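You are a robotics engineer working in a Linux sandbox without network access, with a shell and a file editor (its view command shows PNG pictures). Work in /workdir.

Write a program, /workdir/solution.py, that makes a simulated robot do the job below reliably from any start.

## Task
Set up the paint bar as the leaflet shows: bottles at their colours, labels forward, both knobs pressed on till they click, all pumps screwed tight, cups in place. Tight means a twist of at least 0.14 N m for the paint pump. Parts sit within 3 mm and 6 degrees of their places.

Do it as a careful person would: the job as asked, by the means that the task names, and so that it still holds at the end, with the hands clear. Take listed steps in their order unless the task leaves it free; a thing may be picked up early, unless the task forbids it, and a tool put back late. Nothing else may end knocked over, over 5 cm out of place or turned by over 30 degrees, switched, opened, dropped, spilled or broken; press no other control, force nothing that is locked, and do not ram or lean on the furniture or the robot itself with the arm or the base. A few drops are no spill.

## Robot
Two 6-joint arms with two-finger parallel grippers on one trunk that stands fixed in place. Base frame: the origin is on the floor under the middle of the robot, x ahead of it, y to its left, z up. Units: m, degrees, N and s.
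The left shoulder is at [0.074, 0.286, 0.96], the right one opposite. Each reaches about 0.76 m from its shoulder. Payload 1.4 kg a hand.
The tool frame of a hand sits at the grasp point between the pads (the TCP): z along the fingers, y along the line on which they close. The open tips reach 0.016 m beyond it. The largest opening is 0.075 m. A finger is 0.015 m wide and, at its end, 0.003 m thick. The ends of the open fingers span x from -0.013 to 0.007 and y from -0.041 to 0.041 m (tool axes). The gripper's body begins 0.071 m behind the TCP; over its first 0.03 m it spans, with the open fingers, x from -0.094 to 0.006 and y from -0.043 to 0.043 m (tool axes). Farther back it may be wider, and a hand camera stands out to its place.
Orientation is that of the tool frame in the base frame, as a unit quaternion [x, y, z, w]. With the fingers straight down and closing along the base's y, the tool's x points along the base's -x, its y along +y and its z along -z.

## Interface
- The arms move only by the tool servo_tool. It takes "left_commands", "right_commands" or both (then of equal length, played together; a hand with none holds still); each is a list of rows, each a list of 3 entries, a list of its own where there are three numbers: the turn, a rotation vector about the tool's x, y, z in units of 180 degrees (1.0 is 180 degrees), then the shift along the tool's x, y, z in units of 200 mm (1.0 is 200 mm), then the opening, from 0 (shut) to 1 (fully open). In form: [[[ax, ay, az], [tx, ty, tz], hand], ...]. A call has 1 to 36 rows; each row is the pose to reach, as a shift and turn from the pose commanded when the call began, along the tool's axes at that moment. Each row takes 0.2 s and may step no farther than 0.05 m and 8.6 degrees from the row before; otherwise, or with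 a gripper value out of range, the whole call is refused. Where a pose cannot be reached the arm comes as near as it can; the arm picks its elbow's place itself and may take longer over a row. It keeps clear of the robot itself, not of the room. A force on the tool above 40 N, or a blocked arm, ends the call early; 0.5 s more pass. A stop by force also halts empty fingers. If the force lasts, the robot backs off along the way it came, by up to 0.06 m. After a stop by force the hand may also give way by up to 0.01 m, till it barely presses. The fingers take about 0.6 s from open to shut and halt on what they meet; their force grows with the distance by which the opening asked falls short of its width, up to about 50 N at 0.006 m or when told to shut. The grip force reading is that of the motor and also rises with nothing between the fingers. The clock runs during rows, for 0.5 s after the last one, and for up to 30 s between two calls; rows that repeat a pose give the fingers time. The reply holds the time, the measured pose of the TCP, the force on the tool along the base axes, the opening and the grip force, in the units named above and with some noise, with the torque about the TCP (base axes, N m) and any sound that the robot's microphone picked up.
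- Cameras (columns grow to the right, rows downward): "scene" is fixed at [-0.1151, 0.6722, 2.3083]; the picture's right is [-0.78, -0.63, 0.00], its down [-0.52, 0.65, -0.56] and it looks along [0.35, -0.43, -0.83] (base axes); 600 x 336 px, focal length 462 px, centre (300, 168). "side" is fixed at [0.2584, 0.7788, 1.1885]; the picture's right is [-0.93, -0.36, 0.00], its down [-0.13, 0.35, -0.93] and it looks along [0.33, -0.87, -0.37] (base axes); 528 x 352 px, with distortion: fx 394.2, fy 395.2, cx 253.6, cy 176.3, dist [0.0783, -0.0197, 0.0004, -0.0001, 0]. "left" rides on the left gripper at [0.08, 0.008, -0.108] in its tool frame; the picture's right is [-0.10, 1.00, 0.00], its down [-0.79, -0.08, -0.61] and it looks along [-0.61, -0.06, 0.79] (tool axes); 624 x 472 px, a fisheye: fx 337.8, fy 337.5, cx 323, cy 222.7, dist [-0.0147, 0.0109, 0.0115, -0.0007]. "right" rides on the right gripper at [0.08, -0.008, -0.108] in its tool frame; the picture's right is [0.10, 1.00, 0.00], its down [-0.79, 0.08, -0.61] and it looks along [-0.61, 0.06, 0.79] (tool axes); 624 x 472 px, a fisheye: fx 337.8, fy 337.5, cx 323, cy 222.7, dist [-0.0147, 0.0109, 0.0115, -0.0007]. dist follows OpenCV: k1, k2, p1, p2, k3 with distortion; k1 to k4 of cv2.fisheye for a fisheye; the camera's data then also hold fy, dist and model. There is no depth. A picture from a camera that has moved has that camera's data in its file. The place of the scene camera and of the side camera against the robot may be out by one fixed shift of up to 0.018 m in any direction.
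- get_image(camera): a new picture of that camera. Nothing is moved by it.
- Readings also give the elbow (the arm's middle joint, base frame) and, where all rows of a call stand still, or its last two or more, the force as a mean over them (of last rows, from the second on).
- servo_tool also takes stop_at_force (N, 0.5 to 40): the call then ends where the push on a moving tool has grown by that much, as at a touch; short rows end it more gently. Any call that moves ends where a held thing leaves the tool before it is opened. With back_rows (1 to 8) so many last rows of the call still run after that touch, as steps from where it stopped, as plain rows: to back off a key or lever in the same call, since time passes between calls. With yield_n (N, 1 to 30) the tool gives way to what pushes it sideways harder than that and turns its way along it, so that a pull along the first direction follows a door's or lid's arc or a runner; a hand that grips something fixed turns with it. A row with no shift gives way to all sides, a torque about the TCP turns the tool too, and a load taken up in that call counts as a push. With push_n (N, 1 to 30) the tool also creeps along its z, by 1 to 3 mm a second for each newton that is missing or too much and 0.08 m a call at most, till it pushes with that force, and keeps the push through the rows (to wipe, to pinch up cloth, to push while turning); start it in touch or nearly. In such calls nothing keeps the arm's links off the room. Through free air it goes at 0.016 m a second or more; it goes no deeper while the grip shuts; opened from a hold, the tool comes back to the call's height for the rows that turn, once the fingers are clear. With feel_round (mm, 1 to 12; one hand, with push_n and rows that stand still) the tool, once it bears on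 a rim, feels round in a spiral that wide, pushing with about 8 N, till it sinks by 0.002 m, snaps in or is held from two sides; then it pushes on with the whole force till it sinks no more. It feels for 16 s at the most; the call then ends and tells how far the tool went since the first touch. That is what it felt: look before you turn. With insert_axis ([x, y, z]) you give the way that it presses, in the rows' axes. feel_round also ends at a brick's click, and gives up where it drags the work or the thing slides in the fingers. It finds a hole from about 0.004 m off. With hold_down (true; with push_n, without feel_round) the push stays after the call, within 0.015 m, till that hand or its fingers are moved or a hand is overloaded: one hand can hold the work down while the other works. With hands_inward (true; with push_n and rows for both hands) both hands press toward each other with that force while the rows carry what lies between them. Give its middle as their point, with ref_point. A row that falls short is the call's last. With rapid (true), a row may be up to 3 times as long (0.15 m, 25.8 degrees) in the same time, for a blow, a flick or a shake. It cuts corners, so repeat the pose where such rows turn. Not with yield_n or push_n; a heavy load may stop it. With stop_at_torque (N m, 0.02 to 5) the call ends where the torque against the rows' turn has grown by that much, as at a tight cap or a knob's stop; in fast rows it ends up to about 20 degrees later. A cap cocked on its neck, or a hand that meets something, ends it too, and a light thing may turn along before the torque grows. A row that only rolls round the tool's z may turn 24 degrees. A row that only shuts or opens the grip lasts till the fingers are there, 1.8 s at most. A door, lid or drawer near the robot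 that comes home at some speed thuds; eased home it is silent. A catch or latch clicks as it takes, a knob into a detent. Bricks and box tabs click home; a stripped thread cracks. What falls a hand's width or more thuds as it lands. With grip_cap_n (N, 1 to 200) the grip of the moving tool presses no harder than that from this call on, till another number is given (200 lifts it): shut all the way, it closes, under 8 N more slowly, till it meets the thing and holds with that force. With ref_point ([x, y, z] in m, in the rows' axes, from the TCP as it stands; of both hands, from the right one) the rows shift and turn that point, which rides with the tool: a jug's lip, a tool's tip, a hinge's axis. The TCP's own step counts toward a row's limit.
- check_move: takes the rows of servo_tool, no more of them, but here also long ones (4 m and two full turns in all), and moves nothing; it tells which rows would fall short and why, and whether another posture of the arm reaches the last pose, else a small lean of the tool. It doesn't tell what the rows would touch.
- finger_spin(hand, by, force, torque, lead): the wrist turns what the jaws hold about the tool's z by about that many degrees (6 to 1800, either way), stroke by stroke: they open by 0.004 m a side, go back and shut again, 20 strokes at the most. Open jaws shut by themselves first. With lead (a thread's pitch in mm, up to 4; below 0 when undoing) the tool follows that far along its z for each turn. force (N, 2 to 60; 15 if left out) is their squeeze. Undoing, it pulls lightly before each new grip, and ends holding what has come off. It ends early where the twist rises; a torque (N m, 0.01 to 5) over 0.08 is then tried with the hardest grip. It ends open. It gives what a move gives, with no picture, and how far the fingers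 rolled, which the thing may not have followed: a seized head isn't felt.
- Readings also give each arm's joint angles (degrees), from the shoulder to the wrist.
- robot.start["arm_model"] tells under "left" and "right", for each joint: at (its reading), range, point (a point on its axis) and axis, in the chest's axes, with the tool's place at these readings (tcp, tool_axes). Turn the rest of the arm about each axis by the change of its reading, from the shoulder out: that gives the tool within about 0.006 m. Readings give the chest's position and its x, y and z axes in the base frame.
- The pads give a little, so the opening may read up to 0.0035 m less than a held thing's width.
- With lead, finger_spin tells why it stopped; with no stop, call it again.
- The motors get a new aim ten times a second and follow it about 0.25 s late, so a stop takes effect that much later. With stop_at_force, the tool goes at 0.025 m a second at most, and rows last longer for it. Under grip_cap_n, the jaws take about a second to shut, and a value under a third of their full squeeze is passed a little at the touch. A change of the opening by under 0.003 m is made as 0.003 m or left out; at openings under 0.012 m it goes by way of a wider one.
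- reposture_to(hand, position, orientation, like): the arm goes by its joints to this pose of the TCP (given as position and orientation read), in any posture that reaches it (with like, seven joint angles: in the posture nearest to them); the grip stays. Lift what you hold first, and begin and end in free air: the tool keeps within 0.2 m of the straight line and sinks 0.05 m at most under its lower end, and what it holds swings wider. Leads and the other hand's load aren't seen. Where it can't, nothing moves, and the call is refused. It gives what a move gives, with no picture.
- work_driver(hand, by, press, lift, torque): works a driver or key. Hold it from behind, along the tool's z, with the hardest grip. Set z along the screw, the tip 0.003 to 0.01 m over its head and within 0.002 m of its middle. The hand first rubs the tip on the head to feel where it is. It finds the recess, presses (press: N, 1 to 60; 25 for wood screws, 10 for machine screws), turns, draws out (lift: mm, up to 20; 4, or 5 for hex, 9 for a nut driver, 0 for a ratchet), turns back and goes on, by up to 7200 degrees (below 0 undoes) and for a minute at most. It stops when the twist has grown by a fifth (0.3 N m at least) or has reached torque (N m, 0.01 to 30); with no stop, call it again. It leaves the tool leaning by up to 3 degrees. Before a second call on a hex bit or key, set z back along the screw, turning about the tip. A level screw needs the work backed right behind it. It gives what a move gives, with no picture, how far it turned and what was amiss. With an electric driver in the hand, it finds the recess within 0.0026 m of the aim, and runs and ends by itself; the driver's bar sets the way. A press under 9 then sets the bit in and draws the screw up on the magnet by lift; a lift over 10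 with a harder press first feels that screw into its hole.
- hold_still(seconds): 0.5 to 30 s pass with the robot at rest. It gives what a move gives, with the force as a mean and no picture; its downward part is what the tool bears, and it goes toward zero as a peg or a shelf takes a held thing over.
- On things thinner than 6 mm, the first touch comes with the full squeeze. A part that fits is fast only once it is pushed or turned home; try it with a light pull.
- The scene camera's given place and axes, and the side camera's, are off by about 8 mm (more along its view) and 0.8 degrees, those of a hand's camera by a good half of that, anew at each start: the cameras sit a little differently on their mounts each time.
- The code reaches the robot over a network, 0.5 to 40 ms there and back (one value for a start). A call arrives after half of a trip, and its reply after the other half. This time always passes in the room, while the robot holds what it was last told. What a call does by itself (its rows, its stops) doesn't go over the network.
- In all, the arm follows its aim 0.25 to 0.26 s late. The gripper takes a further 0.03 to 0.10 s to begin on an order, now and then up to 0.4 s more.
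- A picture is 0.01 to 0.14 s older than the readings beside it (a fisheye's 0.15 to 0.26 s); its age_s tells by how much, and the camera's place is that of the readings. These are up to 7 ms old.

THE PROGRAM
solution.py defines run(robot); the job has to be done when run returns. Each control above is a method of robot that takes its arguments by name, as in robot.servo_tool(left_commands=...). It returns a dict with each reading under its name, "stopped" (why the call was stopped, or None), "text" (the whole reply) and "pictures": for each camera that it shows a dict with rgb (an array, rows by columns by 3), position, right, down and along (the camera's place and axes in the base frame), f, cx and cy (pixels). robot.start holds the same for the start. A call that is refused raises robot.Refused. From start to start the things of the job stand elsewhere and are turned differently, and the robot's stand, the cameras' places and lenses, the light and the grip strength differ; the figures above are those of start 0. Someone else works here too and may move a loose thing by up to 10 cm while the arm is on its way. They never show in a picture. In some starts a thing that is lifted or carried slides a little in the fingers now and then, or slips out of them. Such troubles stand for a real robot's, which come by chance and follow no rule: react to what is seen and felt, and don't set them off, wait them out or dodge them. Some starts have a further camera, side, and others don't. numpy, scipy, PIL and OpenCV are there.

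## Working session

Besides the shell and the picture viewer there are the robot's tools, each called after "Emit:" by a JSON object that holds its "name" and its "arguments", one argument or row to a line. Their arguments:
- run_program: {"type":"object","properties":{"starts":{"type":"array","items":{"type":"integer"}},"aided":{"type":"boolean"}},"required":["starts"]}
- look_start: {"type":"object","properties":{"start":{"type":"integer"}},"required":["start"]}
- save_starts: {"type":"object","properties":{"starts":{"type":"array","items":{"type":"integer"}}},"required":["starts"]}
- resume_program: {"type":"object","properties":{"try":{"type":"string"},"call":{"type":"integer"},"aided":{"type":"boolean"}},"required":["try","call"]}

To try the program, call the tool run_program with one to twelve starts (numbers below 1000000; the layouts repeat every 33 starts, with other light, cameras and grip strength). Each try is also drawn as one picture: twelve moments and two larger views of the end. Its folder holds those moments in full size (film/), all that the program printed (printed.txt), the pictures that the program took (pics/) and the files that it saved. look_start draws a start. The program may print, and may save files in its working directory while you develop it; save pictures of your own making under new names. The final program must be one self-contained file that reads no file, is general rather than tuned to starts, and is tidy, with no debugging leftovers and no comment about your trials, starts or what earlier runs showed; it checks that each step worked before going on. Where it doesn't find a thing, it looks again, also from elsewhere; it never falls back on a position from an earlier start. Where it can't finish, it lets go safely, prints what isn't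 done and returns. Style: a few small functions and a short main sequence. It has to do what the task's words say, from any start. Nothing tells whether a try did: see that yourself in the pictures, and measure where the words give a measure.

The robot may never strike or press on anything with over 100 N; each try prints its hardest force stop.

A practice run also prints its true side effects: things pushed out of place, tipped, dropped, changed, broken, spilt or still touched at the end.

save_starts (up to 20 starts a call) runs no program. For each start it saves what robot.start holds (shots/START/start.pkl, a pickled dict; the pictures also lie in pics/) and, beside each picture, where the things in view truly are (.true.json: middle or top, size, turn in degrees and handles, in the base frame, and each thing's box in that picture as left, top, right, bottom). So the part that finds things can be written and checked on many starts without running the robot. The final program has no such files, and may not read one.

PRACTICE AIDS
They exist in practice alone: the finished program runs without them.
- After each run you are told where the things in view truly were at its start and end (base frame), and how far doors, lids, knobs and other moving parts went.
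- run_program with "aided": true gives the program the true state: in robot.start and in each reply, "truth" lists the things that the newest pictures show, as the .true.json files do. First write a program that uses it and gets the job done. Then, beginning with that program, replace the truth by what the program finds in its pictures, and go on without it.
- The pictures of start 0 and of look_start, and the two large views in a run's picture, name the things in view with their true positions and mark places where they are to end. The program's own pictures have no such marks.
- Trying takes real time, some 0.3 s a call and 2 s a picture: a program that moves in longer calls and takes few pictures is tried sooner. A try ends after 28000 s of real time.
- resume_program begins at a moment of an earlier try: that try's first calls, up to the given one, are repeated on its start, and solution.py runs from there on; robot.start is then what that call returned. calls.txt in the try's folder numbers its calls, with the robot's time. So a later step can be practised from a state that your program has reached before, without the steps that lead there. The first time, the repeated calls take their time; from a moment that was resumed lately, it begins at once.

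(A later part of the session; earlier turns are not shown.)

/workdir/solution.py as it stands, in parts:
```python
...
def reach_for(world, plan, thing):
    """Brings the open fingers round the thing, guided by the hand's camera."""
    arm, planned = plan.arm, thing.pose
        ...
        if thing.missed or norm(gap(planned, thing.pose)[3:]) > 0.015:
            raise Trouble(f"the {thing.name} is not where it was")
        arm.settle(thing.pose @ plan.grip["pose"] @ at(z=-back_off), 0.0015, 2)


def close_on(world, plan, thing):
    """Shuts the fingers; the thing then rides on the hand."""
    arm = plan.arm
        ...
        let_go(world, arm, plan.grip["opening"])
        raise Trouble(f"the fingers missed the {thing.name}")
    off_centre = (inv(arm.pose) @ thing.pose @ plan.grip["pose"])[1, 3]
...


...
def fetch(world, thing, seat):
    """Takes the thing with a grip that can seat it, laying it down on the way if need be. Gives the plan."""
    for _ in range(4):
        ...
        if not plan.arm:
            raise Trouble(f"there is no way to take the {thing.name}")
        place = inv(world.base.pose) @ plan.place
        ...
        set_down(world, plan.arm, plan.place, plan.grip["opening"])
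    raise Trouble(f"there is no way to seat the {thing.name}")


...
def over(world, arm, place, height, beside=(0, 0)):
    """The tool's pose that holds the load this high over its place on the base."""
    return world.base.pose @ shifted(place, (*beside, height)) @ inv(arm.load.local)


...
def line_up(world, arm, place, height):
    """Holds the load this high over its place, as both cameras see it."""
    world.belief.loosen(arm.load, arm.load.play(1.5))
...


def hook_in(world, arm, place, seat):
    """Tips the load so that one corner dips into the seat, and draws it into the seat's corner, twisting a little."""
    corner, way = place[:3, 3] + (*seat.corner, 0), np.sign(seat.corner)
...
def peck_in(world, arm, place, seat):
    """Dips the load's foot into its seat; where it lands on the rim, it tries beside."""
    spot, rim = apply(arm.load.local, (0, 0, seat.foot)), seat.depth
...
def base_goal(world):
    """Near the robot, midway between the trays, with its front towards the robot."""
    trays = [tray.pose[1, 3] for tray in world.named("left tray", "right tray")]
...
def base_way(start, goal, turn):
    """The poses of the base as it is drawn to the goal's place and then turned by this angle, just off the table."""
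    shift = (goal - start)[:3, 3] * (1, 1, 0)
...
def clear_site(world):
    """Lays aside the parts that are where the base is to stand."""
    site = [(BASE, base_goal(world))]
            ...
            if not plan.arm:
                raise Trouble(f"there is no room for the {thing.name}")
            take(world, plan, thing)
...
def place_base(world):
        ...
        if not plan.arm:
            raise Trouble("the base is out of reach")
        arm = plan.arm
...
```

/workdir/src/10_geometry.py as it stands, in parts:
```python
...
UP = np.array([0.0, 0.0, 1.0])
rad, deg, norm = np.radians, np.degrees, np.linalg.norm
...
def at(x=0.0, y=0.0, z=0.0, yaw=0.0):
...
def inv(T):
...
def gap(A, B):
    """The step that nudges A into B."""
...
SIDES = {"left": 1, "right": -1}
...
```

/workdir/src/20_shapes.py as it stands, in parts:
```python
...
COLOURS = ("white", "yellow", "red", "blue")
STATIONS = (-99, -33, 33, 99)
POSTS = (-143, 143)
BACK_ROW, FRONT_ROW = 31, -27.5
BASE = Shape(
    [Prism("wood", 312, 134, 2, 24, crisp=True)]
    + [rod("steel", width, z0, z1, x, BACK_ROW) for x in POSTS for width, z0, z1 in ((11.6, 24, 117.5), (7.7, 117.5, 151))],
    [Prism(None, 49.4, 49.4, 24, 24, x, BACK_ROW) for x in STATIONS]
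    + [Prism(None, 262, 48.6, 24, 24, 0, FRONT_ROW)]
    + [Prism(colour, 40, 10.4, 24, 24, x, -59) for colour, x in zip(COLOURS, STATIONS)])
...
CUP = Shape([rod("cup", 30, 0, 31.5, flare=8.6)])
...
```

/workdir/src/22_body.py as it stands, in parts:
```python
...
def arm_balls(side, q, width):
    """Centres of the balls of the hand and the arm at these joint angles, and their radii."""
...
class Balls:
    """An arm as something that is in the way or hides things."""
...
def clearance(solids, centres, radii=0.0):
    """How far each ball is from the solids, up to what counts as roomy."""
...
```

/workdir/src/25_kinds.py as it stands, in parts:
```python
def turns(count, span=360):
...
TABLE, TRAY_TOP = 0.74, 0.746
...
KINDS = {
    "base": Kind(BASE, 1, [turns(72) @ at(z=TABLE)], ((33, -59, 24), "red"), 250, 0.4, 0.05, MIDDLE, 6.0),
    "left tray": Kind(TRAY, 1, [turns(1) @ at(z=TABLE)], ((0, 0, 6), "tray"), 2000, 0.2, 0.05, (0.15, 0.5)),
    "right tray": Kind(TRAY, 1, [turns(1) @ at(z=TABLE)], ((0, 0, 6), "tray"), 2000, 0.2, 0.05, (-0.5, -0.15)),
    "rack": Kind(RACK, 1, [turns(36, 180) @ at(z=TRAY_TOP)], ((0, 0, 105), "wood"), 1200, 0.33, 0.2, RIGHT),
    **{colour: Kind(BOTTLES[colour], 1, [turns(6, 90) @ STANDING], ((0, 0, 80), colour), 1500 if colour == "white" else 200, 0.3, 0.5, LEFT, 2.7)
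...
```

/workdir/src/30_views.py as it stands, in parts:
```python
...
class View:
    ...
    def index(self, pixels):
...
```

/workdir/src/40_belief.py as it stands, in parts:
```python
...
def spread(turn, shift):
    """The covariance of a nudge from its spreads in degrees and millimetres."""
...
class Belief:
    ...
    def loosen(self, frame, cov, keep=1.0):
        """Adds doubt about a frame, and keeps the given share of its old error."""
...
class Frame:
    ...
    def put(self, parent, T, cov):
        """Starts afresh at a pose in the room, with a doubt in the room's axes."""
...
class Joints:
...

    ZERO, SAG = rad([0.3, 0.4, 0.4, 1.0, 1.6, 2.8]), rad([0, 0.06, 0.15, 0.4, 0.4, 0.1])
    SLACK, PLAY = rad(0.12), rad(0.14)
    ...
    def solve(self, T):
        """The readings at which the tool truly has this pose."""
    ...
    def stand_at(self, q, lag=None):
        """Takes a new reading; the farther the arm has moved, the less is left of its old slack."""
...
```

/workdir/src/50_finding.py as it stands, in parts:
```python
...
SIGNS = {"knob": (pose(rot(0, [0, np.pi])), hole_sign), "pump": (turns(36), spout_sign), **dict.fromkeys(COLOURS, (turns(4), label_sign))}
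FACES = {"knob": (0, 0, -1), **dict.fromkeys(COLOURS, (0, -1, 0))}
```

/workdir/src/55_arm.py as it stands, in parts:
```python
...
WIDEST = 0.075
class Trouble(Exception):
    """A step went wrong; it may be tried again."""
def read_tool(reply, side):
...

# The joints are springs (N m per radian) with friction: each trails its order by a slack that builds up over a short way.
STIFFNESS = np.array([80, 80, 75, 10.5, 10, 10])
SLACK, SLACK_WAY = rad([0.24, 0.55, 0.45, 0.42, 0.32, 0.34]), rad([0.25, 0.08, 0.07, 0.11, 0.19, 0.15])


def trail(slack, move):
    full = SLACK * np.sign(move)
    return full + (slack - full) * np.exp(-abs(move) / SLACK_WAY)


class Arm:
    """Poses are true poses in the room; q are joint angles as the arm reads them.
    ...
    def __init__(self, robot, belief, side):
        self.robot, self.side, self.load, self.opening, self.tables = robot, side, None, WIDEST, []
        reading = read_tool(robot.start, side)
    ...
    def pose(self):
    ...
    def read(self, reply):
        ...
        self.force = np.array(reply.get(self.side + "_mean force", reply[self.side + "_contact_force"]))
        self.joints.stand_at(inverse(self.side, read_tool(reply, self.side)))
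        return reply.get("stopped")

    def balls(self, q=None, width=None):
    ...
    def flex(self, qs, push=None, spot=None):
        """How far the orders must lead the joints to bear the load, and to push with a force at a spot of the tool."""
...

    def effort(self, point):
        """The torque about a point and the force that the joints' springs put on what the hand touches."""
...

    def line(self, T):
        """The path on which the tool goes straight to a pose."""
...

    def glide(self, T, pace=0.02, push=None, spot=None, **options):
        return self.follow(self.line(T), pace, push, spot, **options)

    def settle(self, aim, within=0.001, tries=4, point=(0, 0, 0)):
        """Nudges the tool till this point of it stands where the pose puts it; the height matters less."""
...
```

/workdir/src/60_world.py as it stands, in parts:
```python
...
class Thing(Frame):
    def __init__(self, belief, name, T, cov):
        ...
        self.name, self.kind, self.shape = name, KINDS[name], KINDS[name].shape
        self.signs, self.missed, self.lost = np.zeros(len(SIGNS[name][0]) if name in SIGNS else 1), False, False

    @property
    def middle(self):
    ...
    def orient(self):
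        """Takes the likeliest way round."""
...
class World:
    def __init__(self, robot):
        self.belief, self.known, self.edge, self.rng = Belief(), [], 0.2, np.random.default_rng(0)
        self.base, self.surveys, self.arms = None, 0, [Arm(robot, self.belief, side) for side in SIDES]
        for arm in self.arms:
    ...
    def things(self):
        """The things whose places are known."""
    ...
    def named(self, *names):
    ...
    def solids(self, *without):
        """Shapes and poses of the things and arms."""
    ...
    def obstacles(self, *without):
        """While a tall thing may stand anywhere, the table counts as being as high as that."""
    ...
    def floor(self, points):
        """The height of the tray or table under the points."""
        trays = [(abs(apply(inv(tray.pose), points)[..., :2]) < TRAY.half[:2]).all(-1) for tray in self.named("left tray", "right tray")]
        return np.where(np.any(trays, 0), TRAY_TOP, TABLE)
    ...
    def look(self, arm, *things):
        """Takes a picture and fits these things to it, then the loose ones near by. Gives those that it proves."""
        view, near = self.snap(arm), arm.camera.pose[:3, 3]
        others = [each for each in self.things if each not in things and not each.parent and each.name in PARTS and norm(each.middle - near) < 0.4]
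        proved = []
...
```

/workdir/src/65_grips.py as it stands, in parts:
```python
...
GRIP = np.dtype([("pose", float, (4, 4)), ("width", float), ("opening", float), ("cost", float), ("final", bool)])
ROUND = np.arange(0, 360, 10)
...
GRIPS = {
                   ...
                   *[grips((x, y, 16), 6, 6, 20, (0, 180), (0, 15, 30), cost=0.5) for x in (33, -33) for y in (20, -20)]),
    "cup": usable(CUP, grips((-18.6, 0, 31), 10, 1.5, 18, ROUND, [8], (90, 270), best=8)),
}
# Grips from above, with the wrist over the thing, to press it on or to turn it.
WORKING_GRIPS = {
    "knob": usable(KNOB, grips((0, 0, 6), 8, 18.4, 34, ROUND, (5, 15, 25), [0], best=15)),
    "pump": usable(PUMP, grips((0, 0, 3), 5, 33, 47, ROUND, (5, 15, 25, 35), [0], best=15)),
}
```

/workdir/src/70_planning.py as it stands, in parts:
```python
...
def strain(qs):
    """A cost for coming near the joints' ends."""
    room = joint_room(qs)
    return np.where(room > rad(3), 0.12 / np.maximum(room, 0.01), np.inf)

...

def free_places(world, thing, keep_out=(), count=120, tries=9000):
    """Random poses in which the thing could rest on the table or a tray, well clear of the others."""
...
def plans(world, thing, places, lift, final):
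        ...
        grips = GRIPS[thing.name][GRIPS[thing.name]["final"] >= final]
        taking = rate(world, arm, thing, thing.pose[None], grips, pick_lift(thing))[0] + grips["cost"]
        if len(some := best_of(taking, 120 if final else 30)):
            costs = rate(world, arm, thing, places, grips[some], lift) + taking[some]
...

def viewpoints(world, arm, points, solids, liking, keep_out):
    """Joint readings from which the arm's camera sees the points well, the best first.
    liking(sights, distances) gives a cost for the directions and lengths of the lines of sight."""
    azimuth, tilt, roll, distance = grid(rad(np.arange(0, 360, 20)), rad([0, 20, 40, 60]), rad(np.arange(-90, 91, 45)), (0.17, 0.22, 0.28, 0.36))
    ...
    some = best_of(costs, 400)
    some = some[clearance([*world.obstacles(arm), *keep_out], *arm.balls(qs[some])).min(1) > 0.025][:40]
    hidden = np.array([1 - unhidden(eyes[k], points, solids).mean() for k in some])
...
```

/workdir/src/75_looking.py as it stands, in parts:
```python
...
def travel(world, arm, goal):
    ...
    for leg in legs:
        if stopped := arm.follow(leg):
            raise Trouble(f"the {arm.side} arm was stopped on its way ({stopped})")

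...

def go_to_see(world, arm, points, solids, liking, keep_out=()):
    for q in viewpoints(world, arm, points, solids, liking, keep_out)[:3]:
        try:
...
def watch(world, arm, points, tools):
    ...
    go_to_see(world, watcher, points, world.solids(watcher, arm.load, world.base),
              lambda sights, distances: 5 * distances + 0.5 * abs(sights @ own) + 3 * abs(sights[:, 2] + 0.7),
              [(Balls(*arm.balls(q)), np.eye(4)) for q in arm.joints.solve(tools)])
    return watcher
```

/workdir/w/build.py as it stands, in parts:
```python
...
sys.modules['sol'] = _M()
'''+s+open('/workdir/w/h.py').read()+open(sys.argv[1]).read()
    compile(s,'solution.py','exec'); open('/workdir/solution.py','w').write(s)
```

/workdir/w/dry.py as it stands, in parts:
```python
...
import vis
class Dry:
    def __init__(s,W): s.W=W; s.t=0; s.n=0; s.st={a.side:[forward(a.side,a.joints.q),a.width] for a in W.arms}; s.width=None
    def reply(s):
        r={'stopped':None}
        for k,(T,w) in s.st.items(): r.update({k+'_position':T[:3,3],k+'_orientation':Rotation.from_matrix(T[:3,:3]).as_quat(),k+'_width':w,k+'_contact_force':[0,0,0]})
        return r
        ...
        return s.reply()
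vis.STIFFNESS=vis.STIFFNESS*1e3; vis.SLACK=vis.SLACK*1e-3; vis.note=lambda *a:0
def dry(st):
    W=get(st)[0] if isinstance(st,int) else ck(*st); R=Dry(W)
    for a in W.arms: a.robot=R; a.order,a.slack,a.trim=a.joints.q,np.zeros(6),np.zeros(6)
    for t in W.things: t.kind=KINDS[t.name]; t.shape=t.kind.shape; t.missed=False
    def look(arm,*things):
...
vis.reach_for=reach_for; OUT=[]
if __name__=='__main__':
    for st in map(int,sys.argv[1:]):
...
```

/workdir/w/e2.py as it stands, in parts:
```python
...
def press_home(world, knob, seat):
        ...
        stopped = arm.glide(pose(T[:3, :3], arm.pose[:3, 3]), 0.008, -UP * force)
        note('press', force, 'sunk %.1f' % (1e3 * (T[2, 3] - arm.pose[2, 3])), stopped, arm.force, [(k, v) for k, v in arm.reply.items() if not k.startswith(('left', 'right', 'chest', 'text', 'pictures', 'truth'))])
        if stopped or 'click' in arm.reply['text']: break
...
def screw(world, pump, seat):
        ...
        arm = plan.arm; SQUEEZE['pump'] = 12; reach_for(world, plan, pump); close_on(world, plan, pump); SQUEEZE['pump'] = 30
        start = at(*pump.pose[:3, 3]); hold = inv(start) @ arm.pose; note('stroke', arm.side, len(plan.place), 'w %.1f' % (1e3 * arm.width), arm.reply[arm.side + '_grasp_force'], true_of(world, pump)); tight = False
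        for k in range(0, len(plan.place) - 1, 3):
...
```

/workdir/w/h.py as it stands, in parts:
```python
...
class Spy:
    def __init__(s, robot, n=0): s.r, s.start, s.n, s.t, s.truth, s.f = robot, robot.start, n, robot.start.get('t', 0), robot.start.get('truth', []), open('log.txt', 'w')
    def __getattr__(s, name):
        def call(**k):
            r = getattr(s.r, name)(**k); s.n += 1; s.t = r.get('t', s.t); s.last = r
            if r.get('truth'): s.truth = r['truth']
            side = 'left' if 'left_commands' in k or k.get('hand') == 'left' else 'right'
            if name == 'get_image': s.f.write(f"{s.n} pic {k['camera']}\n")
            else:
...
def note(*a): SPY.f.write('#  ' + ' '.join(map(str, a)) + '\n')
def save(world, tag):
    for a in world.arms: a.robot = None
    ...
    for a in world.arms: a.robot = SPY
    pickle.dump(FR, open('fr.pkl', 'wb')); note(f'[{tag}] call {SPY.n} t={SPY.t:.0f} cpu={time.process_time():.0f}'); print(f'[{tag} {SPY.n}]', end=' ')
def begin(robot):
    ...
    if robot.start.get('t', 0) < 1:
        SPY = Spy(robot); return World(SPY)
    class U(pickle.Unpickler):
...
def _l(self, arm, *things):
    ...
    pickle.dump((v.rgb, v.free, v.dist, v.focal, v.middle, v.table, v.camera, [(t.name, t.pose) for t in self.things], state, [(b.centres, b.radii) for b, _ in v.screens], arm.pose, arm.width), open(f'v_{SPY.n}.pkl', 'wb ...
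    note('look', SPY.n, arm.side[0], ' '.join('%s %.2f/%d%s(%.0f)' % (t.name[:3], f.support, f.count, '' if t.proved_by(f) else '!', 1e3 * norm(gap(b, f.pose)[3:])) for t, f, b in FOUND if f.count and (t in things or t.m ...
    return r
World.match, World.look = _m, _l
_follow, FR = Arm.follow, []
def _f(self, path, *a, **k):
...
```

```bash
cd /workdir; python - <<'E'
import re
def sub(f,a,b,n=1):
    s=open(f).read(); assert a in s,(f,a); open(f,'w').write(s.replace(a,b) if n==0 else s.replace(a,b,n))
# arm
f='src/55_arm.py'
sub(f,'''# The joints are springs (N m per radian) with friction: each trails its order by a slack that builds up over a short way.
STIFFNESS = np.array([80, 80, 75, 10.5, 10, 10])
SLACK, SLACK_WAY = rad([0.24, 0.55, 0.45, 0.42, 0.32, 0.34]), rad([0.25, 0.08, 0.07, 0.11, 0.19, 0.15])


def trail(slack, move):
    full = SLACK * np.sign(move)
    return full + (slack - full) * np.exp(-abs(move) / SLACK_WAY)
''','''# The joints are springs (N m per radian) with friction: each trails its order by a slack that builds up over a short way.
# The shoulder's slack grows with the weight on it.
STIFFNESS = np.array([80, 80, 75, 10.5, 10, 10])
SLACK, SLACK_GAIN = rad([0.24, 0.2, 0.45, 0.42, 0.32, 0.34]), rad([0, 0.045, 0, 0, 0, 0])
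SLACK_WAY = rad([0.25, 0.08, 0.07, 0.11, 0.19, 0.15])


def trail(slack, move, most):
    full = most * np.sign(move)
    return full + (slack - full) * np.exp(-abs(move) / SLACK_WAY)
''')
s=open(f).read()
a=s.index('    def effort('); b=s.index('    def line(')
s=s[:a]+'''    def most_slack(self, q):
        return SLACK + SLACK_GAIN * abs(weight_torques(self.side, q))

    def twist(self, point):
        """The torque on the hand about an upright axis through a point."""
        return self.reply[self.side + "_ft_torque"][2] + np.cross(self.pose[:3, 3] - point, self.force)[2]

    def play(self, orders, **options):
        """Runs one row for each order."""
        steps = inv(forward(self.side, self.order)) @ forward(self.side, orders)
        rows = [[(rotvec(step) / np.pi).tolist(), (step[:3, 3] / 0.2).tolist(), self.opening / WIDEST] for step in steps]
        try:
            self.read(self.robot.servo_tool(**{self.side + "_commands": rows}, **options))
        except self.robot.Refused as refusal:
            raise Trouble(f"a move was refused ({refusal})") from None
        self.order = orders[-1]
        if self.reply["stopped"]:
            self.take_stop(self.reply["stopped"])

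    def take_stop(self, reason):
        """A stop sets the order to the place reached. It is harmless if the arm only lagged at the end of a long reach."""
        q, aim = self.joints.q, self.order - self.slack - self.trim - self.flex(self.order)
        self.slack, self.trim = -np.clip(self.flex(q), -self.most_slack(q), self.most_slack(q)), np.zeros(6)
        self.order = q + self.flex(q) + self.slack
        if "blocked" not in reason or norm(gap(*forward(self.side, [q, aim]))[3:]) > 0.05 or norm(self.force) > 12:
            raise Trouble(f"the {self.side} arm was {reason}")

    def pause(self, rows=1, **options):
        self.play([self.order] * rows, **options)

    def follow(self, path, pace=0.04, push=None, spot=None):
        """Goes along a dense path, at most the pace (m) a row, starting and stopping gently.
        With a push (N) it is in touch with something; else it goes through free air."""
        if joint_room(path).min() < min(-rad(1.5), joint_room(self.joints.q) - 0.01):
            raise Trouble(f"the {self.side} arm cannot reach")
        while len(path):
            slacks, most = [self.slack], self.most_slack(path[-1])
            for move in np.diff(np.r_[[self.joints.q], path], axis=0):
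                slacks.append(trail(slacks[-1], move, most))
            orders = np.r_[[self.order], path + slacks[1:] + self.flex(path, push, spot) + self.trim]
            steps = gap(*forward(self.side, [orders[:-1], orders[1:]]))
            way = np.r_[0, np.cumsum(np.maximum(norm(steps[:, :3], axis=1) / min(rad(8), 4 * pace), norm(steps[:, 3:], axis=1) / pace) + 1e-9)]
            end = max(np.searchsorted(way, 22, "right") - 1, 1)
            time = np.linspace(0, 1, min(int(1.3 * way[end]) + 2, 35))[1:]
            marks = way[end] * (time - 0.3 * np.sin(2 * np.pi * time) / (2 * np.pi))
            self.slack = slacks[end]
            self.play(np.transpose([np.interp(np.r_[marks, way[end]], way, joint) for joint in orders.T]))
            if push is None and not self.reply["stopped"]:
                self.learn(path[end - 1] - self.joints.q, most)
            path = path[end:]

    def learn(self, short, most):
        """Puts down what a move through free air fell short by to slack, then to trim, and the rest to a misjudged order."""
        slack = np.clip(self.slack + 0.77 * short, -most, most)
        trim, bound = self.trim + short + self.slack - slack, most + 0.4 * abs(self.flex(self.joints.q))
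        self.slack, self.trim = slack, np.clip(trim, -bound, bound)
        self.order = self.order + self.trim - trim

'''+s[b:]
s=s.replace('''    def glide(self, T, pace=0.02, push=None, spot=None, **options):
        return self.follow(self.line(T), pace, push, spot, **options)''','''    def glide(self, T, pace=0.02, push=None, spot=None):
        self.follow(self.line(T), pace, push, spot)''')
s=s.replace('''        self.joints.stand_at(inverse(self.side, read_tool(reply, self.side)))
        return reply.get("stopped")
''','''        self.joints.stand_at(inverse(self.side, read_tool(reply, self.side)))
        self.heard.append(str(reply.get("heard")))
''').replace("self.opening, self.tables = robot, side, None, WIDEST, []","self.opening, self.tables, self.heard = robot, side, None, WIDEST, [], []")
open(f,'w').write(s)
sub('src/40_belief.py','rad([0.3, 0.4, 0.4, 1.0, 1.6, 2.8])','rad([0.3, 0.5, 0.5, 2.8, 1.8, 2.8])')
# planning
f='src/70_planning.py'
sub(f,'''    """A cost for coming near the joints' ends."""
    room = joint_room(qs)
    return np.where(room > rad(3), 0.12 / np.maximum(room, 0.01), np.inf)''','''    """A cost for coming near the joints' ends, and for leaning far out."""
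    room = joint_room(qs)
    return np.where(room > rad(3), 0.12 / np.maximum(room, 0.01) + 2 * np.maximum(qs[..., 1] - rad(48), 0), np.inf)''')
sub(f,'''        taking = rate(world, arm, thing, thing.pose[None], grips, pick_lift(thing))[0] + grips["cost"]
''','''        taking = taking_costs(world, arm, thing, grips)
''')
sub(f,'''def free_places(''','''def taking_costs(world, arm, thing, grips):
    """After a setback chance has a say, so that the same grip is not tried over and over."""
    chance = 0.7 * min(world.setbacks, 2) * world.rng.random(len(grips))
    return rate(world, arm, thing, thing.pose[None], grips, pick_lift(thing))[0] + grips["cost"] + chance


def free_places(''')
sub(f,'''def viewpoints(world, arm, points, solids, liking, keep_out):
    """Joint readings from which the arm's camera sees the points well, the best first.
    liking(sights, distances) gives a cost for the directions and lengths of the lines of sight."""''','''def leaves_room(world, arm, qs, other_qs):
    """Whether the postures keep clear of the room and of the other arm in its postures, truly and as the robot reads them."""
    other = world.other(arm)
    truly = [(Balls(*other.balls(q)), np.eye(4)) for q in other_qs] + world.obstacles(*world.arms)
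    read = [(Balls(*arm_balls(other.side, q, other.width)), np.eye(4)) for q in other_qs]
    return np.minimum(clearance(truly, *arm.balls(qs)), clearance(read, *arm_balls(arm.side, qs, arm.width))).min(1) > 0.026


def viewpoints(world, arm, points, solids, liking, other_qs):
    """Joint readings from which the arm's camera sees the points well, the best first.
    liking(sights, distances) gives a cost for the directions and lengths of the lines of sight."""''')
sub(f,'''    some = some[clearance([*world.obstacles(arm), *keep_out], *arm.balls(qs[some])).min(1) > 0.025][:40]''','''    some = some[leaves_room(world, arm, qs[some], [world.other(arm).joints.q, *other_qs])][:40]''')
f='src/75_looking.py'
sub(f,'''        if stopped := arm.follow(leg):
            raise Trouble(f"the {arm.side} arm was stopped on its way ({stopped})")''','''        arm.follow(leg)''')
sub(f,'''liking, keep_out=()):
    for q in viewpoints(world, arm, points, solids, liking, keep_out)[:3]:''','''liking, other_qs=()):
    for q in viewpoints(world, arm, points, solids, liking, other_qs)[:3]:''')
sub(f,'''3 * abs(sights[:, 2] + 0.7),
              [(Balls(*arm.balls(q)), np.eye(4)) for q in arm.joints.solve(tools)])''','''3 * abs(sights[:, 2] + 0.7), arm.joints.solve(tools))''')
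# world
f='src/60_world.py'
sub(f,'''        self.signs, self.missed, self.lost = np.zeros(len(SIGNS[name][0]) if name in SIGNS else 1), False, False
''','''        self.signs, self.missed, self.lost = np.zeros(len(SIGNS[name][0]) if name in SIGNS else 1), False, False
        self.fast = False
''')
sub(f,'''        self.base, self.surveys, self.arms = None, 0, [Arm''','''        self.base, self.surveys, self.setbacks, self.arms = None, 0, 0, [Arm''')
sub(f,'''then the loose ones near by. Gives those that it proves."""''','''then the other parts near by. Gives those that it proves."""''')
sub(f,'''        others = [each for each in self.things if each not in things and not each.parent and each.name in PARTS and norm(each.middle - near) < 0.4]''','''        others = [each for each in self.named(*PARTS) if each not in things and norm(each.middle - near) < (0.3 if each.parent else 0.4)]''')
# grips
f='src/65_grips.py'
sub(f,'''    "cup": usable(CUP, grips((-18.6, 0, 31), 10, 1.5, 18, ROUND, [8], (90, 270), best=8)),''','''    "cup": usable(CUP, grips((0, 0, 29), 7, 38, 53, ROUND, (0, 15, 30, 45), best=15)),''')
sub(f,'''# Grips from above, with the wrist over the thing, to press it on or to turn it.''','''# From above, with the wrist over the thing: the shut fingers just over a knob, and the grips that turn a pump.''')
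sub(f,'''grips((0, 0, 6), 8, 18.4, 34, ROUND, (5, 15, 25), [0], best=15))''','''grips((0, 0, 14.5), -5, 0, 0, ROUND, (5, 10, 15, 25), [0], best=10))''')
E
cat > src/68_seats.py <<'E'
# Where each thing belongs on the base: its poses there, how far it sinks into its seat, how far of that the seat is
# tight, and the point that enters there first (from the thing's origin, in the base's axes). A square thing is
# hooked in by a corner, and drawn aside with a force (N).
Seat = namedtuple("Seat", "name poses depth rim foot draw", defaults=[0.0])
STATION_XS, POST_XS, BACK_Y, FRONT_Y = (np.array(mm) / 1e3 for mm in (STATIONS, POSTS, BACK_ROW, FRONT_ROW))
SEATS = (
    *[Seat(colour, at([x], BACK_Y, 0.008), 0.016, 0.016, (0.024, -0.024, 0), 1.0) for colour, x in zip(COLOURS, STATION_XS)],
    Seat("plate", at(0, BACK_Y, 0.1175) @ turns(2), 0.0335, 0.0335, (0, 0, 0)),
    *[Seat("knob", at(x, BACK_Y, 0.1415) @ turns(36), 0.024, 0.024, (0, 0, -0.0145)) for x in POST_XS],
    *[Seat("pump", at(x, BACK_Y, 0.1447) @ turns(36), 0.107, 0.0085, (0, 0, -0.009)) for x in STATION_XS],
    Seat("rail", at(0, FRONT_Y, 0.018) @ turns(2), 0.006, 0.006, (0.13, -0.023, 0), 2.5),
    *[Seat("cup", at(x, FRONT_Y, 0.023) @ turns(12), 0.011, 0.011, (0, 0, 0)) for x in STATION_XS[::-1]],
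)
PARTS = {seat.name for seat in SEATS}


E
cat > src/80_handling.py <<'E'
# ---------------------------------------------------------------- taking and putting

SQUEEZE = {"cup": 5, "pump": 30}


def reach_for(world, plan, thing):
    """Brings the open fingers round the thing, guided by the hand's camera."""
    arm, planned = plan.arm, thing.pose
    park(world, world.other(arm))
    arm.grip(plan.grip["opening"])
    travel(world, arm, arm.joints.solve(planned @ plan.grip["pose"] @ BACK_OFF))
    for back_off in (0.02, 0.0):
        world.look(arm, thing)
        if thing.missed or norm(gap(planned, thing.pose)[3:]) > 0.015:
            raise Trouble(f"the {thing.name} is not where it was")
        arm.settle(thing.pose @ plan.grip["pose"] @ at(z=-back_off), 0.0015, 2)


def shut(plan, thing, force):
    plan.arm.grip(0, force)
    if not -0.005 < plan.arm.width - plan.grip["width"] < 0.004:
        let_go(plan.arm, plan.grip["opening"])
        raise Trouble(f"the fingers missed the {thing.name}")


def close_on(plan, thing):
    """Shuts the fingers; the thing then rides on the hand."""
    arm = plan.arm
    shut(plan, thing, SQUEEZE.get(thing.name, 200))
    off_centre = (inv(arm.pose) @ thing.pose @ plan.grip["pose"])[1, 3]
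    thing.put(arm.joints, shifted(thing.pose, -off_centre * arm.pose[:3, 1]), thing.play(2) + spread(1, 1))
    arm.load, arm.held_width = thing, arm.width


def let_go(arm, opening):
    thing, arm.load = arm.load, None
    if thing:
        thing.put(None, thing.pose, thing.play(2))
    arm.grip(opening)
    arm.glide(arm.pose @ BACK_OFF)


def take(world, plan, thing):
    reach_for(world, plan, thing)
    lift = pick_lift(thing)
    close_on(plan, thing)
    plan.arm.glide(shifted(plan.arm.pose, UP * lift))
    world.look(plan.arm, thing)


def set_down(world, arm, place, opening):
    thing = arm.load
    travel(world, arm, arm.joints.solve(shifted(place, UP * 0.03) @ inv(thing.local)))
    world.look(arm, thing)
    arm.glide(shifted(place, UP * 0.005) @ inv(thing.local))
    arm.glide(place @ inv(thing.local), 0.006, -UP * (thing.kind.weight + 0.5))
    let_go(arm, opening)
    world.look(arm, thing)


def handiest(world, name):
    """The loose thing of this kind that is easiest to take."""
    loose = [thing for thing in world.named(name) if not thing.parent]
    if not loose:
        raise Trouble(f"no {name} is to be seen")
    return min(loose, key=lambda thing: min(taking_costs(world, arm, thing, GRIPS[name]).min() for arm in world.arms))


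def fetch(world, thing, seat):
    """Takes the thing with a grip that can seat it, laying it down on the way if need be. Gives the plan."""
    for _ in range(4):
        if len(thing.doubtful_faces) or thing.name in ("knob", "pump"):
            examine(world, thing)
        plan, final = plan_move(world, thing, world.base.pose @ seat.poses, seat.depth + HOVER)
        if not plan.arm:
            raise Trouble(f"there is no way to take the {thing.name}")
        place = inv(world.base.pose) @ plan.place
        take(world, plan, thing)
        if final:
            return plan._replace(place=place)
        set_down(world, plan.arm, plan.place, plan.grip["opening"])
    raise Trouble(f"there is no way to seat the {thing.name}")


# ---------------------------------------------------------------- seating

HOVER = 0.012


def over(world, arm, place, height, beside=(0, 0)):
    """The tool's pose that holds the load this high over its place on the base."""
    return world.base.pose @ shifted(place, (*beside, height)) @ inv(arm.load.local)


def height_over(world, thing, place):
    """How far the thing is over its place, where it is farthest."""
    return (apply(inv(world.base.pose) @ thing.pose, thing.shape.skin) - apply(place, thing.shape.skin))[:, 2].max()


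def sits(world, thing, place):
    beside = norm((inv(world.base.pose) @ thing.pose - place)[:2, 3])
    return not thing.missed and beside < 0.007 and abs(height_over(world, thing, place) + 0.003) < 0.0072


def line_up(world, arm, place, height):
    """Holds the load this high over its place, as both cameras see it."""
    thing, seen = arm.load, []
    world.belief.loosen(thing, thing.play(1.5))
    world.belief.loosen(world.base, world.base.play(0.7))
    for _ in range(3):
        arm.settle(over(world, arm, place, height), 0.002, 2)
        for eye in (arm, world.other(arm)):
            seen += world.look(eye, world.base, thing)
        if thing not in seen or not any(world.base in (each, each.parent) for each in seen):
            raise Trouble(f"the {thing.name} is not to be seen over its seat")
        step = gap(arm.pose, over(world, arm, place, height))
        if norm(step[3:]) + 0.1 * norm(step[:3]) < 0.004:
            break
    if thing.name in FACES and thing.signs.max() > thing.signs[0] + 0.5:
        raise Trouble(f"the {thing.name} is the wrong way round")


def sunk(world, arm, spot, rim):
    """How far a spot of the tool is under a height of the base."""
    return rim - apply(inv(world.base.pose) @ arm.pose, spot)[2]


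def hook_in(world, arm, place, seat):
    """Tips the load so that one corner dips into the seat, and draws it into the seat's corner, twisting a little."""
    corner, way = place[:3, 3] + seat.foot, np.sign(seat.foot[:2])
    spot, push = apply(arm.load.local @ inv(place), corner), world.base.pose[:3, :3] @ (*way * seat.draw, -1)

    def tipped(twist):
        turn = Rotation.from_rotvec([-0.002 / seat.foot[1], 0.002 / seat.foot[0], twist * 0.0008 / seat.foot[0]])
        return at(*corner) @ pose(turn.as_matrix()) @ at(*-corner) @ place

    arm.settle(over(world, arm, tipped(0), seat.rim + 0.003, -0.0025 * way), 0.0012, 3, spot)
    arm.glide(over(world, arm, tipped(0), seat.rim - 0.005, -0.0025 * way), 0.004, -UP, spot)
    for twist in (0, 1, -1, 2, -2):
        arm.glide(over(world, arm, tipped(twist), max(seat.rim - 0.007, 0)), 0.004, push, spot)
        note('hook', twist, 1e3 * (apply(inv(world.base.pose) @ arm.pose, spot) - corner))
        if sunk(world, arm, spot, corner[2] + seat.rim) > min(0.0065, seat.rim / 2):
            arm.glide(over(world, arm, place, 0), 0.004, push - UP * arm.load.kind.weight, spot)
            return True
    return False


# Where to try beside the spot at which a seat is seen.
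PECKS = [(0, 0)] + [radius * np.array([np.cos(angle), np.sin(angle)]) for radius in (0.0015, 0.003) for angle in rad([0, 180, 90, 270]) + 300 * radius]


def peck_in(world, arm, place, seat):
    """Dips the load's foot into its seat; where it lands on the rim, it tries beside."""
    spot = apply(arm.load.local, seat.foot)
    for beside in PECKS:
        arm.settle(over(world, arm, place, seat.rim + 0.003, beside), 0.0007, 4, spot)
        arm.glide(over(world, arm, place, seat.rim - 0.007, beside), 0.004, -0.5 * UP, spot)
        depth = sunk(world, arm, spot, apply(place, seat.foot)[2] + seat.rim)
        note('peck', 1e3 * np.array(beside), 'sunk %.1f' % (1e3 * depth))
        if depth > 0.004:
            return True
        arm.glide(over(world, arm, place, seat.rim + 0.004, beside))
    return False


def lower_in(world, arm, place, seat):
    """Lowers the load into its seat. Tells whether it is seen to sit there."""
    thing = arm.load
    line_up(world, arm, place, seat.depth + 0.006)
    if seat.rim < seat.depth:
        arm.glide(over(world, arm, place, seat.rim + 0.008), 0.01)
        line_up(world, arm, place, seat.rim + 0.008)
    if not (hook_in if seat.draw else peck_in)(world, arm, place, seat):
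        return False
    arm.glide(over(world, arm, place, 0), 0.006, -UP * (thing.kind.weight + 1))
    for eye in (arm, world.other(arm)):
        world.look(eye, world.base, thing)
    note('sits', '%.1f' % (1e3 * height_over(world, thing, place)), true_of(world, thing))
    return sits(world, thing, place)


def insert(world, plan, seat):
    """Brings the load over its seat and puts it in, under the other hand's eye."""
    arm, place, thing = plan.arm, plan.place, plan.arm.load
    travel(world, arm, arm.joints.solve(over(world, arm, place, seat.depth + HOVER)))
    low, points = over(world, arm, place, 0), apply(thing.pose, thing.shape.skin)
    watcher = watch(world, arm, points[points[:, 2] < points[:, 2].min() + 0.055], np.array([low, low @ BACK_OFF]))
    for _ in range(3):
        if lower_in(world, arm, place, seat):
            let_go(arm, plan.grip["opening"])
            world.look(watcher, world.base, thing)
            note('sits', '%.1f' % (1e3 * height_over(world, thing, place)))
            if not sits(world, thing, place):
                break
            return thing.put(world.base, world.base.pose @ place, spread((0.3, 0.3, 1), 0.6))
        arm.glide(over(world, arm, place, seat.depth + 0.006))
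    raise Trouble(f"the {thing.name} does not sit in its seat")


# ---------------------------------------------------------------- making fast

TIGHT = 0.22
PITCH = 0.003


def press_on(world, knob):
    """Presses on the knob with the shut fingers, harder and harder, till it clicks."""
    grips = WORKING_GRIPS["knob"]
    rated = [(arm, taking_costs(world, arm, knob, grips)) for arm in world.arms]
    plan = min((Plan(costs.min(), arm, grips[costs.argmin()], None) for arm, costs in rated), key=lambda plan: plan.cost)
    if plan.cost == np.inf:
        raise Trouble("there is no way to press the knob")
    arm, tip = plan.arm, np.array([0, 0, 0.016])
    reach_for(world, plan, knob)
    arm.heard.clear()
    arm.glide(shifted(arm.pose, -0.005 * UP), 0.004, -2 * UP, tip)
    touch = arm.pose
    for force in (8, 14, 20, 25, 30, 34, 37):
        arm.glide(pose(touch[:3, :3], arm.pose[:3, 3]), 0.008, -force * UP, tip)
        note('press', force, 1e3 * (arm.pose - touch)[:3, 3], arm.force, arm.heard[-1])
        knob.fast = any("snap" in sound or "click" in sound for sound in arm.heard)
        if knob.fast or norm(gap(touch, arm.pose)[3:]) > 0.02:
            break
    arm.glide(touch, 0.02, 0 * UP)
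    arm.glide(arm.pose @ BACK_OFF)
    if not knob.fast:
        raise Trouble("the knob does not click")


def turn_once(world, pump):
    """Turns the pump's collar for one stroke, or till it is tight. The grip is so light that it slips before the thread is harmed."""
    plan = plan_stroke(world, pump, WORKING_GRIPS["pump"], pump.pose @ at(yaw=-rad(np.arange(0, 241, 10))), 0.045)
    if not plan.arm:
        raise Trouble("there is no way to turn the pump")
    arm, hard = plan.arm, 0
    reach_for(world, plan, pump)
    shut(plan, pump, 18)
    tool, axis = arm.pose, at(*pump.pose[:3, 3])
    note('stroke', arm.side, len(plan.place), 'w %.1f' % (1e3 * arm.width), arm.reply[arm.side + '_grasp_force'], true_of(world, pump))
    for angles in np.array_split(rad(np.arange(5, 10 * len(plan.place) - 9, 5)), (len(plan.place) + 1) // 3):
        screw = at(z=-PITCH * angles / (2 * np.pi), yaw=-angles)
        arm.follow(arm.joints.solve(axis @ screw @ inv(axis) @ tool), 0.02, -2 * UP)
        twists = [arm.twist(axis[:3, 3])]
        while len(twists) < 3 and twists[0] > TIGHT - 0.08:
            arm.pause()
            twists.append(arm.twist(axis[:3, 3]))
        note('turned %.0f' % deg(angles[-1]), 'twist', np.round(twists, 2).tolist(), arm.force, arm.heard[-1])
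        hard = hard + 1 if np.mean(twists) > TIGHT else 0
        if not hard:
            step = angles[-1] - angles[0] + rad(5)
            pump.local = pump.local @ at(z=-PITCH * step / (2 * np.pi), yaw=-step)
        if hard == 2 or hard and np.mean(twists) > TIGHT + 0.06:
            pump.fast = True
            break
    arm.glide(arm.pose, 0.02, 0 * UP)
    let_go(arm, plan.grip["opening"])


def screw_on(world, pump):
    for _ in range(14):
        pump.orient()
        pump.signs *= 0.5 / max(pump.signs.max(), 0.5)
        turn_once(world, pump)
        if pump.fast:
            return
    raise Trouble("the pump does not get tight")


FASTEN = {"knob": press_on, "pump": screw_on}


# ---------------------------------------------------------------- the base

CARRY = 0.028


def base_goal(world):
    """Near the robot, midway between the trays, with its front towards the robot."""
    trays = [tray.pose[1, 3] for tray in world.named("left tray", "right tray")]
    return at(max(world.edge + 0.085, 0.40), np.mean(trays) if len(trays) == 2 else world.base.pose[1, 3], TABLE, -np.pi / 2)


def base_way(start, goal, turn):
    """The poses of the base as it is drawn to the goal's place and then turned by this angle, just off the table."""
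    shift = (goal - start)[:3, 3] * (1, 1, 0)
    drawn = shifted(start, np.linspace(0 * shift, shift, int(100 * norm(shift)) + 2) + UP * CARRY)
    return np.r_[drawn, drawn[-1] @ at(yaw=np.linspace(0, turn, int(12 * abs(turn)) + 2)[1:])]


def clear_site(world):
    """Lays aside the parts that are where the base is to stand."""
    site = [(BASE, base_goal(world))]
    for thing in world.named(*PARTS):
        if not thing.parent and clearance(site, apply(thing.pose, thing.shape.skin)).min() < 0.012:
            plan = min(plans(world, thing, free_places(world, thing, site), 0.03, False), key=lambda plan: plan.cost, default=NO_PLAN)
            if not plan.arm:
                raise Trouble(f"there is no room for the {thing.name}")
            take(world, plan, thing)
            set_down(world, plan.arm, plan.place, plan.grip["opening"])


def carry_base(world, plan):
    arm, base = plan.arm, world.base
    reach_for(world, plan, base)
    close_on(plan, base)
    tools = plan.place @ inv(base.local)
    try:
        arm.settle(tools[0], 0.003, 2)
        arm.follow(arm.joints.solve(tools), 0.02)
    finally:
        down = shifted(arm.pose, UP * (tools[0, 2, 3] - CARRY - arm.pose[2, 3]))
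        arm.glide(down, 0.008)
        arm.glide(down, 0.008, -UP * base.kind.weight)
        let_go(arm, plan.grip["opening"])
        base.put(None, at(*base.pose[:2, 3], TABLE, heading(base.pose)), base.play(4))
    world.look(arm, base)


def place_base(world):
    """Sets the empty base where both arms can work on it."""
    base = world.base
    for _ in range(8):
        goal = base_goal(world)
        turn = wrap(heading(goal) - heading(base.pose))
        if norm((goal - base.pose)[:2, 3]) < 0.02 and abs(turn) < rad(7):
            return
        clear_site(world)
        ways = [base_way(base.pose, goal, each) for each in (turn, turn - np.sign(turn) * 2 * np.pi)]
        plan = min((plan_stroke(world, base, GRIPS["base"], way, CARRY) for way in ways), key=lambda plan: plan.cost)
        if not plan.arm:
            raise Trouble("the base is out of reach")
        carry_base(world, plan)


E
cat > src/90_main.py <<'E'
# ---------------------------------------------------------------- when something has gone wrong

def draw_clear(world, arm):
    """Raises the load straight up till it is free of the other things."""
    thing = arm.load
    raised = shifted(thing.pose, np.outer(np.arange(0, 0.13, 0.01), UP))
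    free = clearance(world.solids(thing, *world.arms), apply(raised, thing.shape.skin)).min(1) > 0.005
    arm.glide(raised[free.argmax()] @ inv(thing.local), 0.01)


def lay_aside(world, arm):
    """Frees a hand: what it holds goes to the handiest free place."""
    thing = arm.load
    world.look(arm, thing)
    if arm.width < arm.held_width - 0.003 or arm.width < 0.002:
        thing.lost = True
        return let_go(arm, WIDEST / 2)
    draw_clear(world, arm)
    grip = np.array([(inv(thing.local), arm.width, min(arm.width + 0.016, WIDEST), 0, False)], GRIP)
    places = free_places(world, thing, count=400)
    costs = rate(world, arm, thing, places, grip, 0.03)[:, 0]
    if not np.isfinite(costs).any():
        raise Trouble(f"there is no room for the {thing.name}")
    set_down(world, arm, places[costs.argmin()], grip["opening"][0])
    thing.orient()


def free_hands(world):
    for arm in sorted(world.arms, key=lambda arm: bool(arm.load)):
        if arm.load:
            lay_aside(world, arm)
        park(world, arm)


def persist(world, step, *arguments):
    """Does a step. After a setback it frees the hands, looks the table over and tries again. Tells whether it was done."""
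    for world.setbacks in range(7):
        try:
            if world.setbacks:
                free_hands(world)
                survey(world)
            step(world, *arguments)
            return True
        except Trouble as trouble:
            print("Setback:", trouble)
    return False


# ---------------------------------------------------------------- the job

def occupant(world, seat):
    """The thing that sits in the seat, if any."""
    return next((thing for thing in world.named(seat.name)
                 if thing.parent is world.base and norm((thing.local - seat.poses[0])[:2, 3]) < 0.02), None)


def is_done(world, seat):
    thing = occupant(world, seat)
    return bool(thing) and (thing.fast or seat.name not in FASTEN)


def install(world, seat):
    if not any(thing.parent is world.base for thing in world.things):
        place_base(world)
    if not occupant(world, seat):
        insert(world, fetch(world, handiest(world, seat.name), seat), seat)
    if not is_done(world, seat):
        FASTEN[seat.name](world, occupant(world, seat))


def run(robot):
    world = World(robot)
    if persist(world, survey):
        for seat in SEATS:
            if not persist(world, install, seat):
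                break
    persist(world, free_hands)
    undone = [seat.name for seat in SEATS if not is_done(world, seat)]
    print("Not done: " + ", ".join(undone) if undone else "The paint bar is set up.")
E
cat > w/e3.py <<'E'
_take = take
def take(world, plan, thing):
    note('take', thing.name, plan.arm.side, 'cost %.1f tilt %.0f w %.0f' % (plan.cost, deg(np.arccos(-(thing.pose @ plan.grip['pose'])[2, 2])), 1e3 * plan.grip['width']), 'signs', thing.signs[:4]); _take(world, plan, thing); note('width %.1f' % (1e3 * plan.arm.width), true_of(world, thing))
_print = print
def print(*a, **k):
    if a and a[0] == 'Setback:':
        _print('\nSETBACK', SPY.n, str(a[1])[:110], end=' '); note('SETBACK', a[1], '|', ' < '.join(f.name for f in traceback.extract_tb(a[1].__traceback__)[:0:-1])); save(WORLD, f'trouble{SPY.n}', False)
    else: _print(*a, **k)
_survey = survey
def survey(world):
    _survey(world); m = [(n, k.number - len(world.named(n))) for n, k in KINDS.items() if len(world.named(n)) < k.number]; note('missing', m)
    if m: print('missing', m, end=' ')
def run(robot):
    global WORLD
    WORLD = world = begin(robot); ok = True
    if not world.things:
        ok = persist(world, survey); save(world, 'survey')
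    for k, seat in enumerate(SEATS):
        if is_done(world, seat): continue
        if not ok or not (ok := persist(world, install, seat)): break
        note('done', true_of(world, occupant(world, seat))); save(world, f'{seat.name}{k}')
    persist(world, free_hands); save(world, 'end')
    print('\nundone', [seat.name for seat in SEATS if not is_done(world, seat)], 'cpu %.0f' % time.process_time())
E
python - <<'E'
f='/workdir/w/h.py'; s=open(f).read()
s=s.replace("""    def __getattr__(s, name):
""","""    def __getattr__(s, name):
        if name == 'Refused': return s.r.Refused
""")
s=s.replace("""            if name == 'get_image': s.f.write""","""            if name == 'servo_tool': FR.append((side, k[side + '_commands'], read_tool(r, side), r.get('stopped'), r[side + '_contact_force'], r[side + '_ft_torque'], dict(CTX)))
            if name == 'get_image': s.f.write""")
s=s.replace("def save(world, tag):","def save(world, tag, loud=True):").replace("; print(f'[{tag} {SPY.n}]', end=' ')","\n    if loud: print(f'{tag[:2]}{SPY.n}', end=' ')")
a=s.index('_follow, FR')
s=s[:a]+'''_follow, FR, CTX = Arm.follow, [], {}
def _f(self, path, pace=0.04, push=None, spot=None):
    CTX.update(load=self.load and (self.load.name, self.load.local), push=push, aim=path[-1]); n = SPY.n
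    try: _follow(self, path, pace, push, spot)
    finally:
        CTX.clear(); g = gap(forward(self.side, path[-1]), forward(self.side, self.joints.q))
        if SPY.n > n: SPY.f.seek(SPY.f.tell() - 1); SPY.f.write(f" err={1e3 * g[3:]} {deg(norm(g[:3])):.1f} {'' if push is None else 'P%s' % push}\\n")
Arm.follow = _f
'''
s=s.replace("        SPY = Spy(robot); return World(SPY)","        SPY = Spy(robot); FR.append({s: read_tool(robot.start, s) for s in SIDES}); return World(SPY)")
s=s.replace("for t, f, b in FOUND if f.count and (t in things or t.missed)))","for t, f, b in FOUND if f.count and (t in things or t.missed or t.parent)))")
open(f,'w').write(s)
f='/workdir/w/dry.py'; s=open(f).read()
s=s.replace("class Dry:\n","class Dry:\n    Refused=KeyboardInterrupt\n").replace("k+'_contact_force':[0,0,0]}","k+'_contact_force':[0,0,0],k+'_ft_torque':[0,0,s.twist],k+'_grasp_force':0,'heard':'snap'}").replace("s.width=None","s.width=None; s.twist=0")
s=s.replace("vis.SLACK=vis.SLACK*1e-3;","vis.SLACK=vis.SLACK*1e-3; vis.SLACK_GAIN=vis.SLACK_GAIN*0; vis.true_of=lambda *a:0;")
s=s.replace("for a in W.arms: a.robot=R;","W.setbacks=0\n    for a in W.arms: a.heard=[]; a.robot=R;").replace("t.missed=False","t.missed=False; t.fast=False")
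a=s.index("if __name__")
s=s[:a]+'''_turn=turn_once
def turn_once(world,pump):
    z=pump.local[2,3]; _turn(world,pump); OUT[-1]='(%s%d)'%(OUT[-1][3],round((z-pump.local[2,3])/PITCH*360)); pump.fast=pump.local[2,3]<0.1447-0.0058
vis.turn_once=turn_once
if __name__=='__main__':
    for st in sys.argv[1:]:
        W,R=dry(int(st) if st.isdigit() else st.split(':')); t=time.time(); OUT.clear()
        for seat in SEATS:
            try:
                if not is_done(W,seat): install(W,seat)
            except Trouble as e:
                OUT.append(str(e).upper())
                for a in W.arms:
                    if a.load: a.load.put(W.base,W.base.pose@seat.poses[0],spread(1,1))
                    a.load=None; a.joints.stand_at(posture(a,*SURVEY[-1])); a.order=a.joints.q; R.st[a.side][0]=forward(a.side,a.order)
        print(st,' '.join(OUT),'| sim %.0f s, %d calls, cpu %.0f'%(R.t,R.n,time.time()-t),flush=True)
'''
open(f,'w').write(s)
E
ls /tmp/world*.pkl; (python w/dry.py 15:11:survey 15:4:survey & python w/dry.py 15:17:survey 0; wait) 2>&1 | tail -30
```

```text
/tmp/world0.pkl
/tmp/world1.pkl
/tmp/world13.pkl
/tmp/world19.pkl
/tmp/world22.pkl
/tmp/world27.pkl
/tmp/world3.pkl
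/tmp/world8.pkl
15:17:survey ba:r1.3/t29/w16 wh:l1.8/t45/w22 ye:l1.4/t30/w22 re:l2.1/t59/w22 bl:l1.7/t30/w22 pl:r1.7/t19/w42 kn:r1.7/t46/w18 kn:l0.8/t15/w0 kn:r3.2/t29/w18 kn:r0.8/t15/w0 pu:r1.9/t40/w33 (l170) (l180) (l170) (l190) pu:r1.9/t40/w33 (l150) (l160) (l160) (l160) (l160) pu:r3.1/t31/w33 (r130) (r130) (r80) (r130) (l70) (r110) (r60) NO PUMP IS TO BE SEEN ra:l2.9/t45/w32 cu:l2.1/t45/w38 cu:l2.2/t45/w38 cu:l2.1/t29/w38 cu:l2.2/t29/w38 | sim 1147 s, 598 calls, cpu 28
15:11:survey ba:l1.1/t29/w16 wh:l1.6/t30/w22 ye:l1.4/t30/w22 re:l2.0/t44/w22 bl:l1.6/t29/w22 pl:r2.0/t20/w42 kn:r2.6/t16/w18 kn:l0.8/t10/w0 kn:r3.5/t15/w18 kn:r0.8/t15/w0 pu:r2.0/t40/w33 (l170) (l180) (l170) (l190) pu:r1.9/t40/w33 (l170) (l200) (l160) (l200) pu:r2.4/t18/w18 pu:r3.1/t41/w33 (l150) (l150) (r160) (r160) (r170) pu:r3.2/t19/w18 THE RIGHT ARM FINDS NO FREE WAY ra:l2.8/t44/w32 cu:l2.1/t45/w38 cu:l2.3/t45/w38 cu:l2.2/t29/w38 cu:l2.4/t14/w38 | sim 1152 s, 587 calls, cpu 36
0 ba:r1.2/t29/w16 wh:l3.0/t60/w22 ye:l1.4/t29/w22 re:l4.7/t75/w22 bl:l1.9/t44/w22 pl:r2.1/t10/w42 kn:r3.4/t1/w29 kn:r3.4/t10/w29 kn:r5.7/t17/w18 kn:l0.9/t15/w0 kn:r3.6/t10/w29 kn:r2.2/t45/w18 kn:r0.8/t10/w0 pu:r1.8/t30/w33 (l150) (l150) (l150) (r150) (r160) pu:r2.5/t24/w12 pu:r2.2/t21/w12 pu:r4.4/t40/w33 (r160) (r180) (r170) (r190) pu:r3.6/t35/w12 pu:r3.3/t22/w33 (r160) (r200) (r160) (r200) pu:r4.4/t48/w18 pu:r2.6/t41/w33 (r230) (r210) (r170) (r190) ra:l2.9/t45/w32 cu:l2.5/t45/w38 cu:l2.1/t45/w38 cu:l2.1/t30/w38 cu:l2.1/t30/w38 | sim 1474 s, 753 calls, cpu 44
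15:4:survey ba:l1.3/t29/w16 wh:l1.7/t44/w22 ye:l1.4/t30/w22 re:l2.1/t60/w22 re:l1.4/t30/w22 bl:l1.4/t30/w22 pl:r2.2/t19/w42 kn:l2.8/t42/w18 kn:l0.7/t10/w0 kn:r3.3/t12/w18 kn:r3.2/t15/w18 kn:r3.3/t0/w29 kn:r2.4/t44/w18 kn:r0.8/t15/w0 pu:r4.5/t19/w21 pu:r3.4/t20/w33 (l230) (l200) (l170) (l190) pu:r3.0/t7/w6 pu:l2.9/t50/w33 (l230) (l230) (l170) (l200) pu:r5.0/t55/w6 pu:l3.0/t20/w33 (l170) (l170) (l180) (l180) NO PUMP IS TO BE SEEN ra:l3.7/t45/w32 cu:l2.0/t14/w38 cu:l2.2/t46/w38 cu:l2.1/t30/w38 cu:l2.4/t14/w38 | sim 1342 s, 669 calls, cpu 49
```

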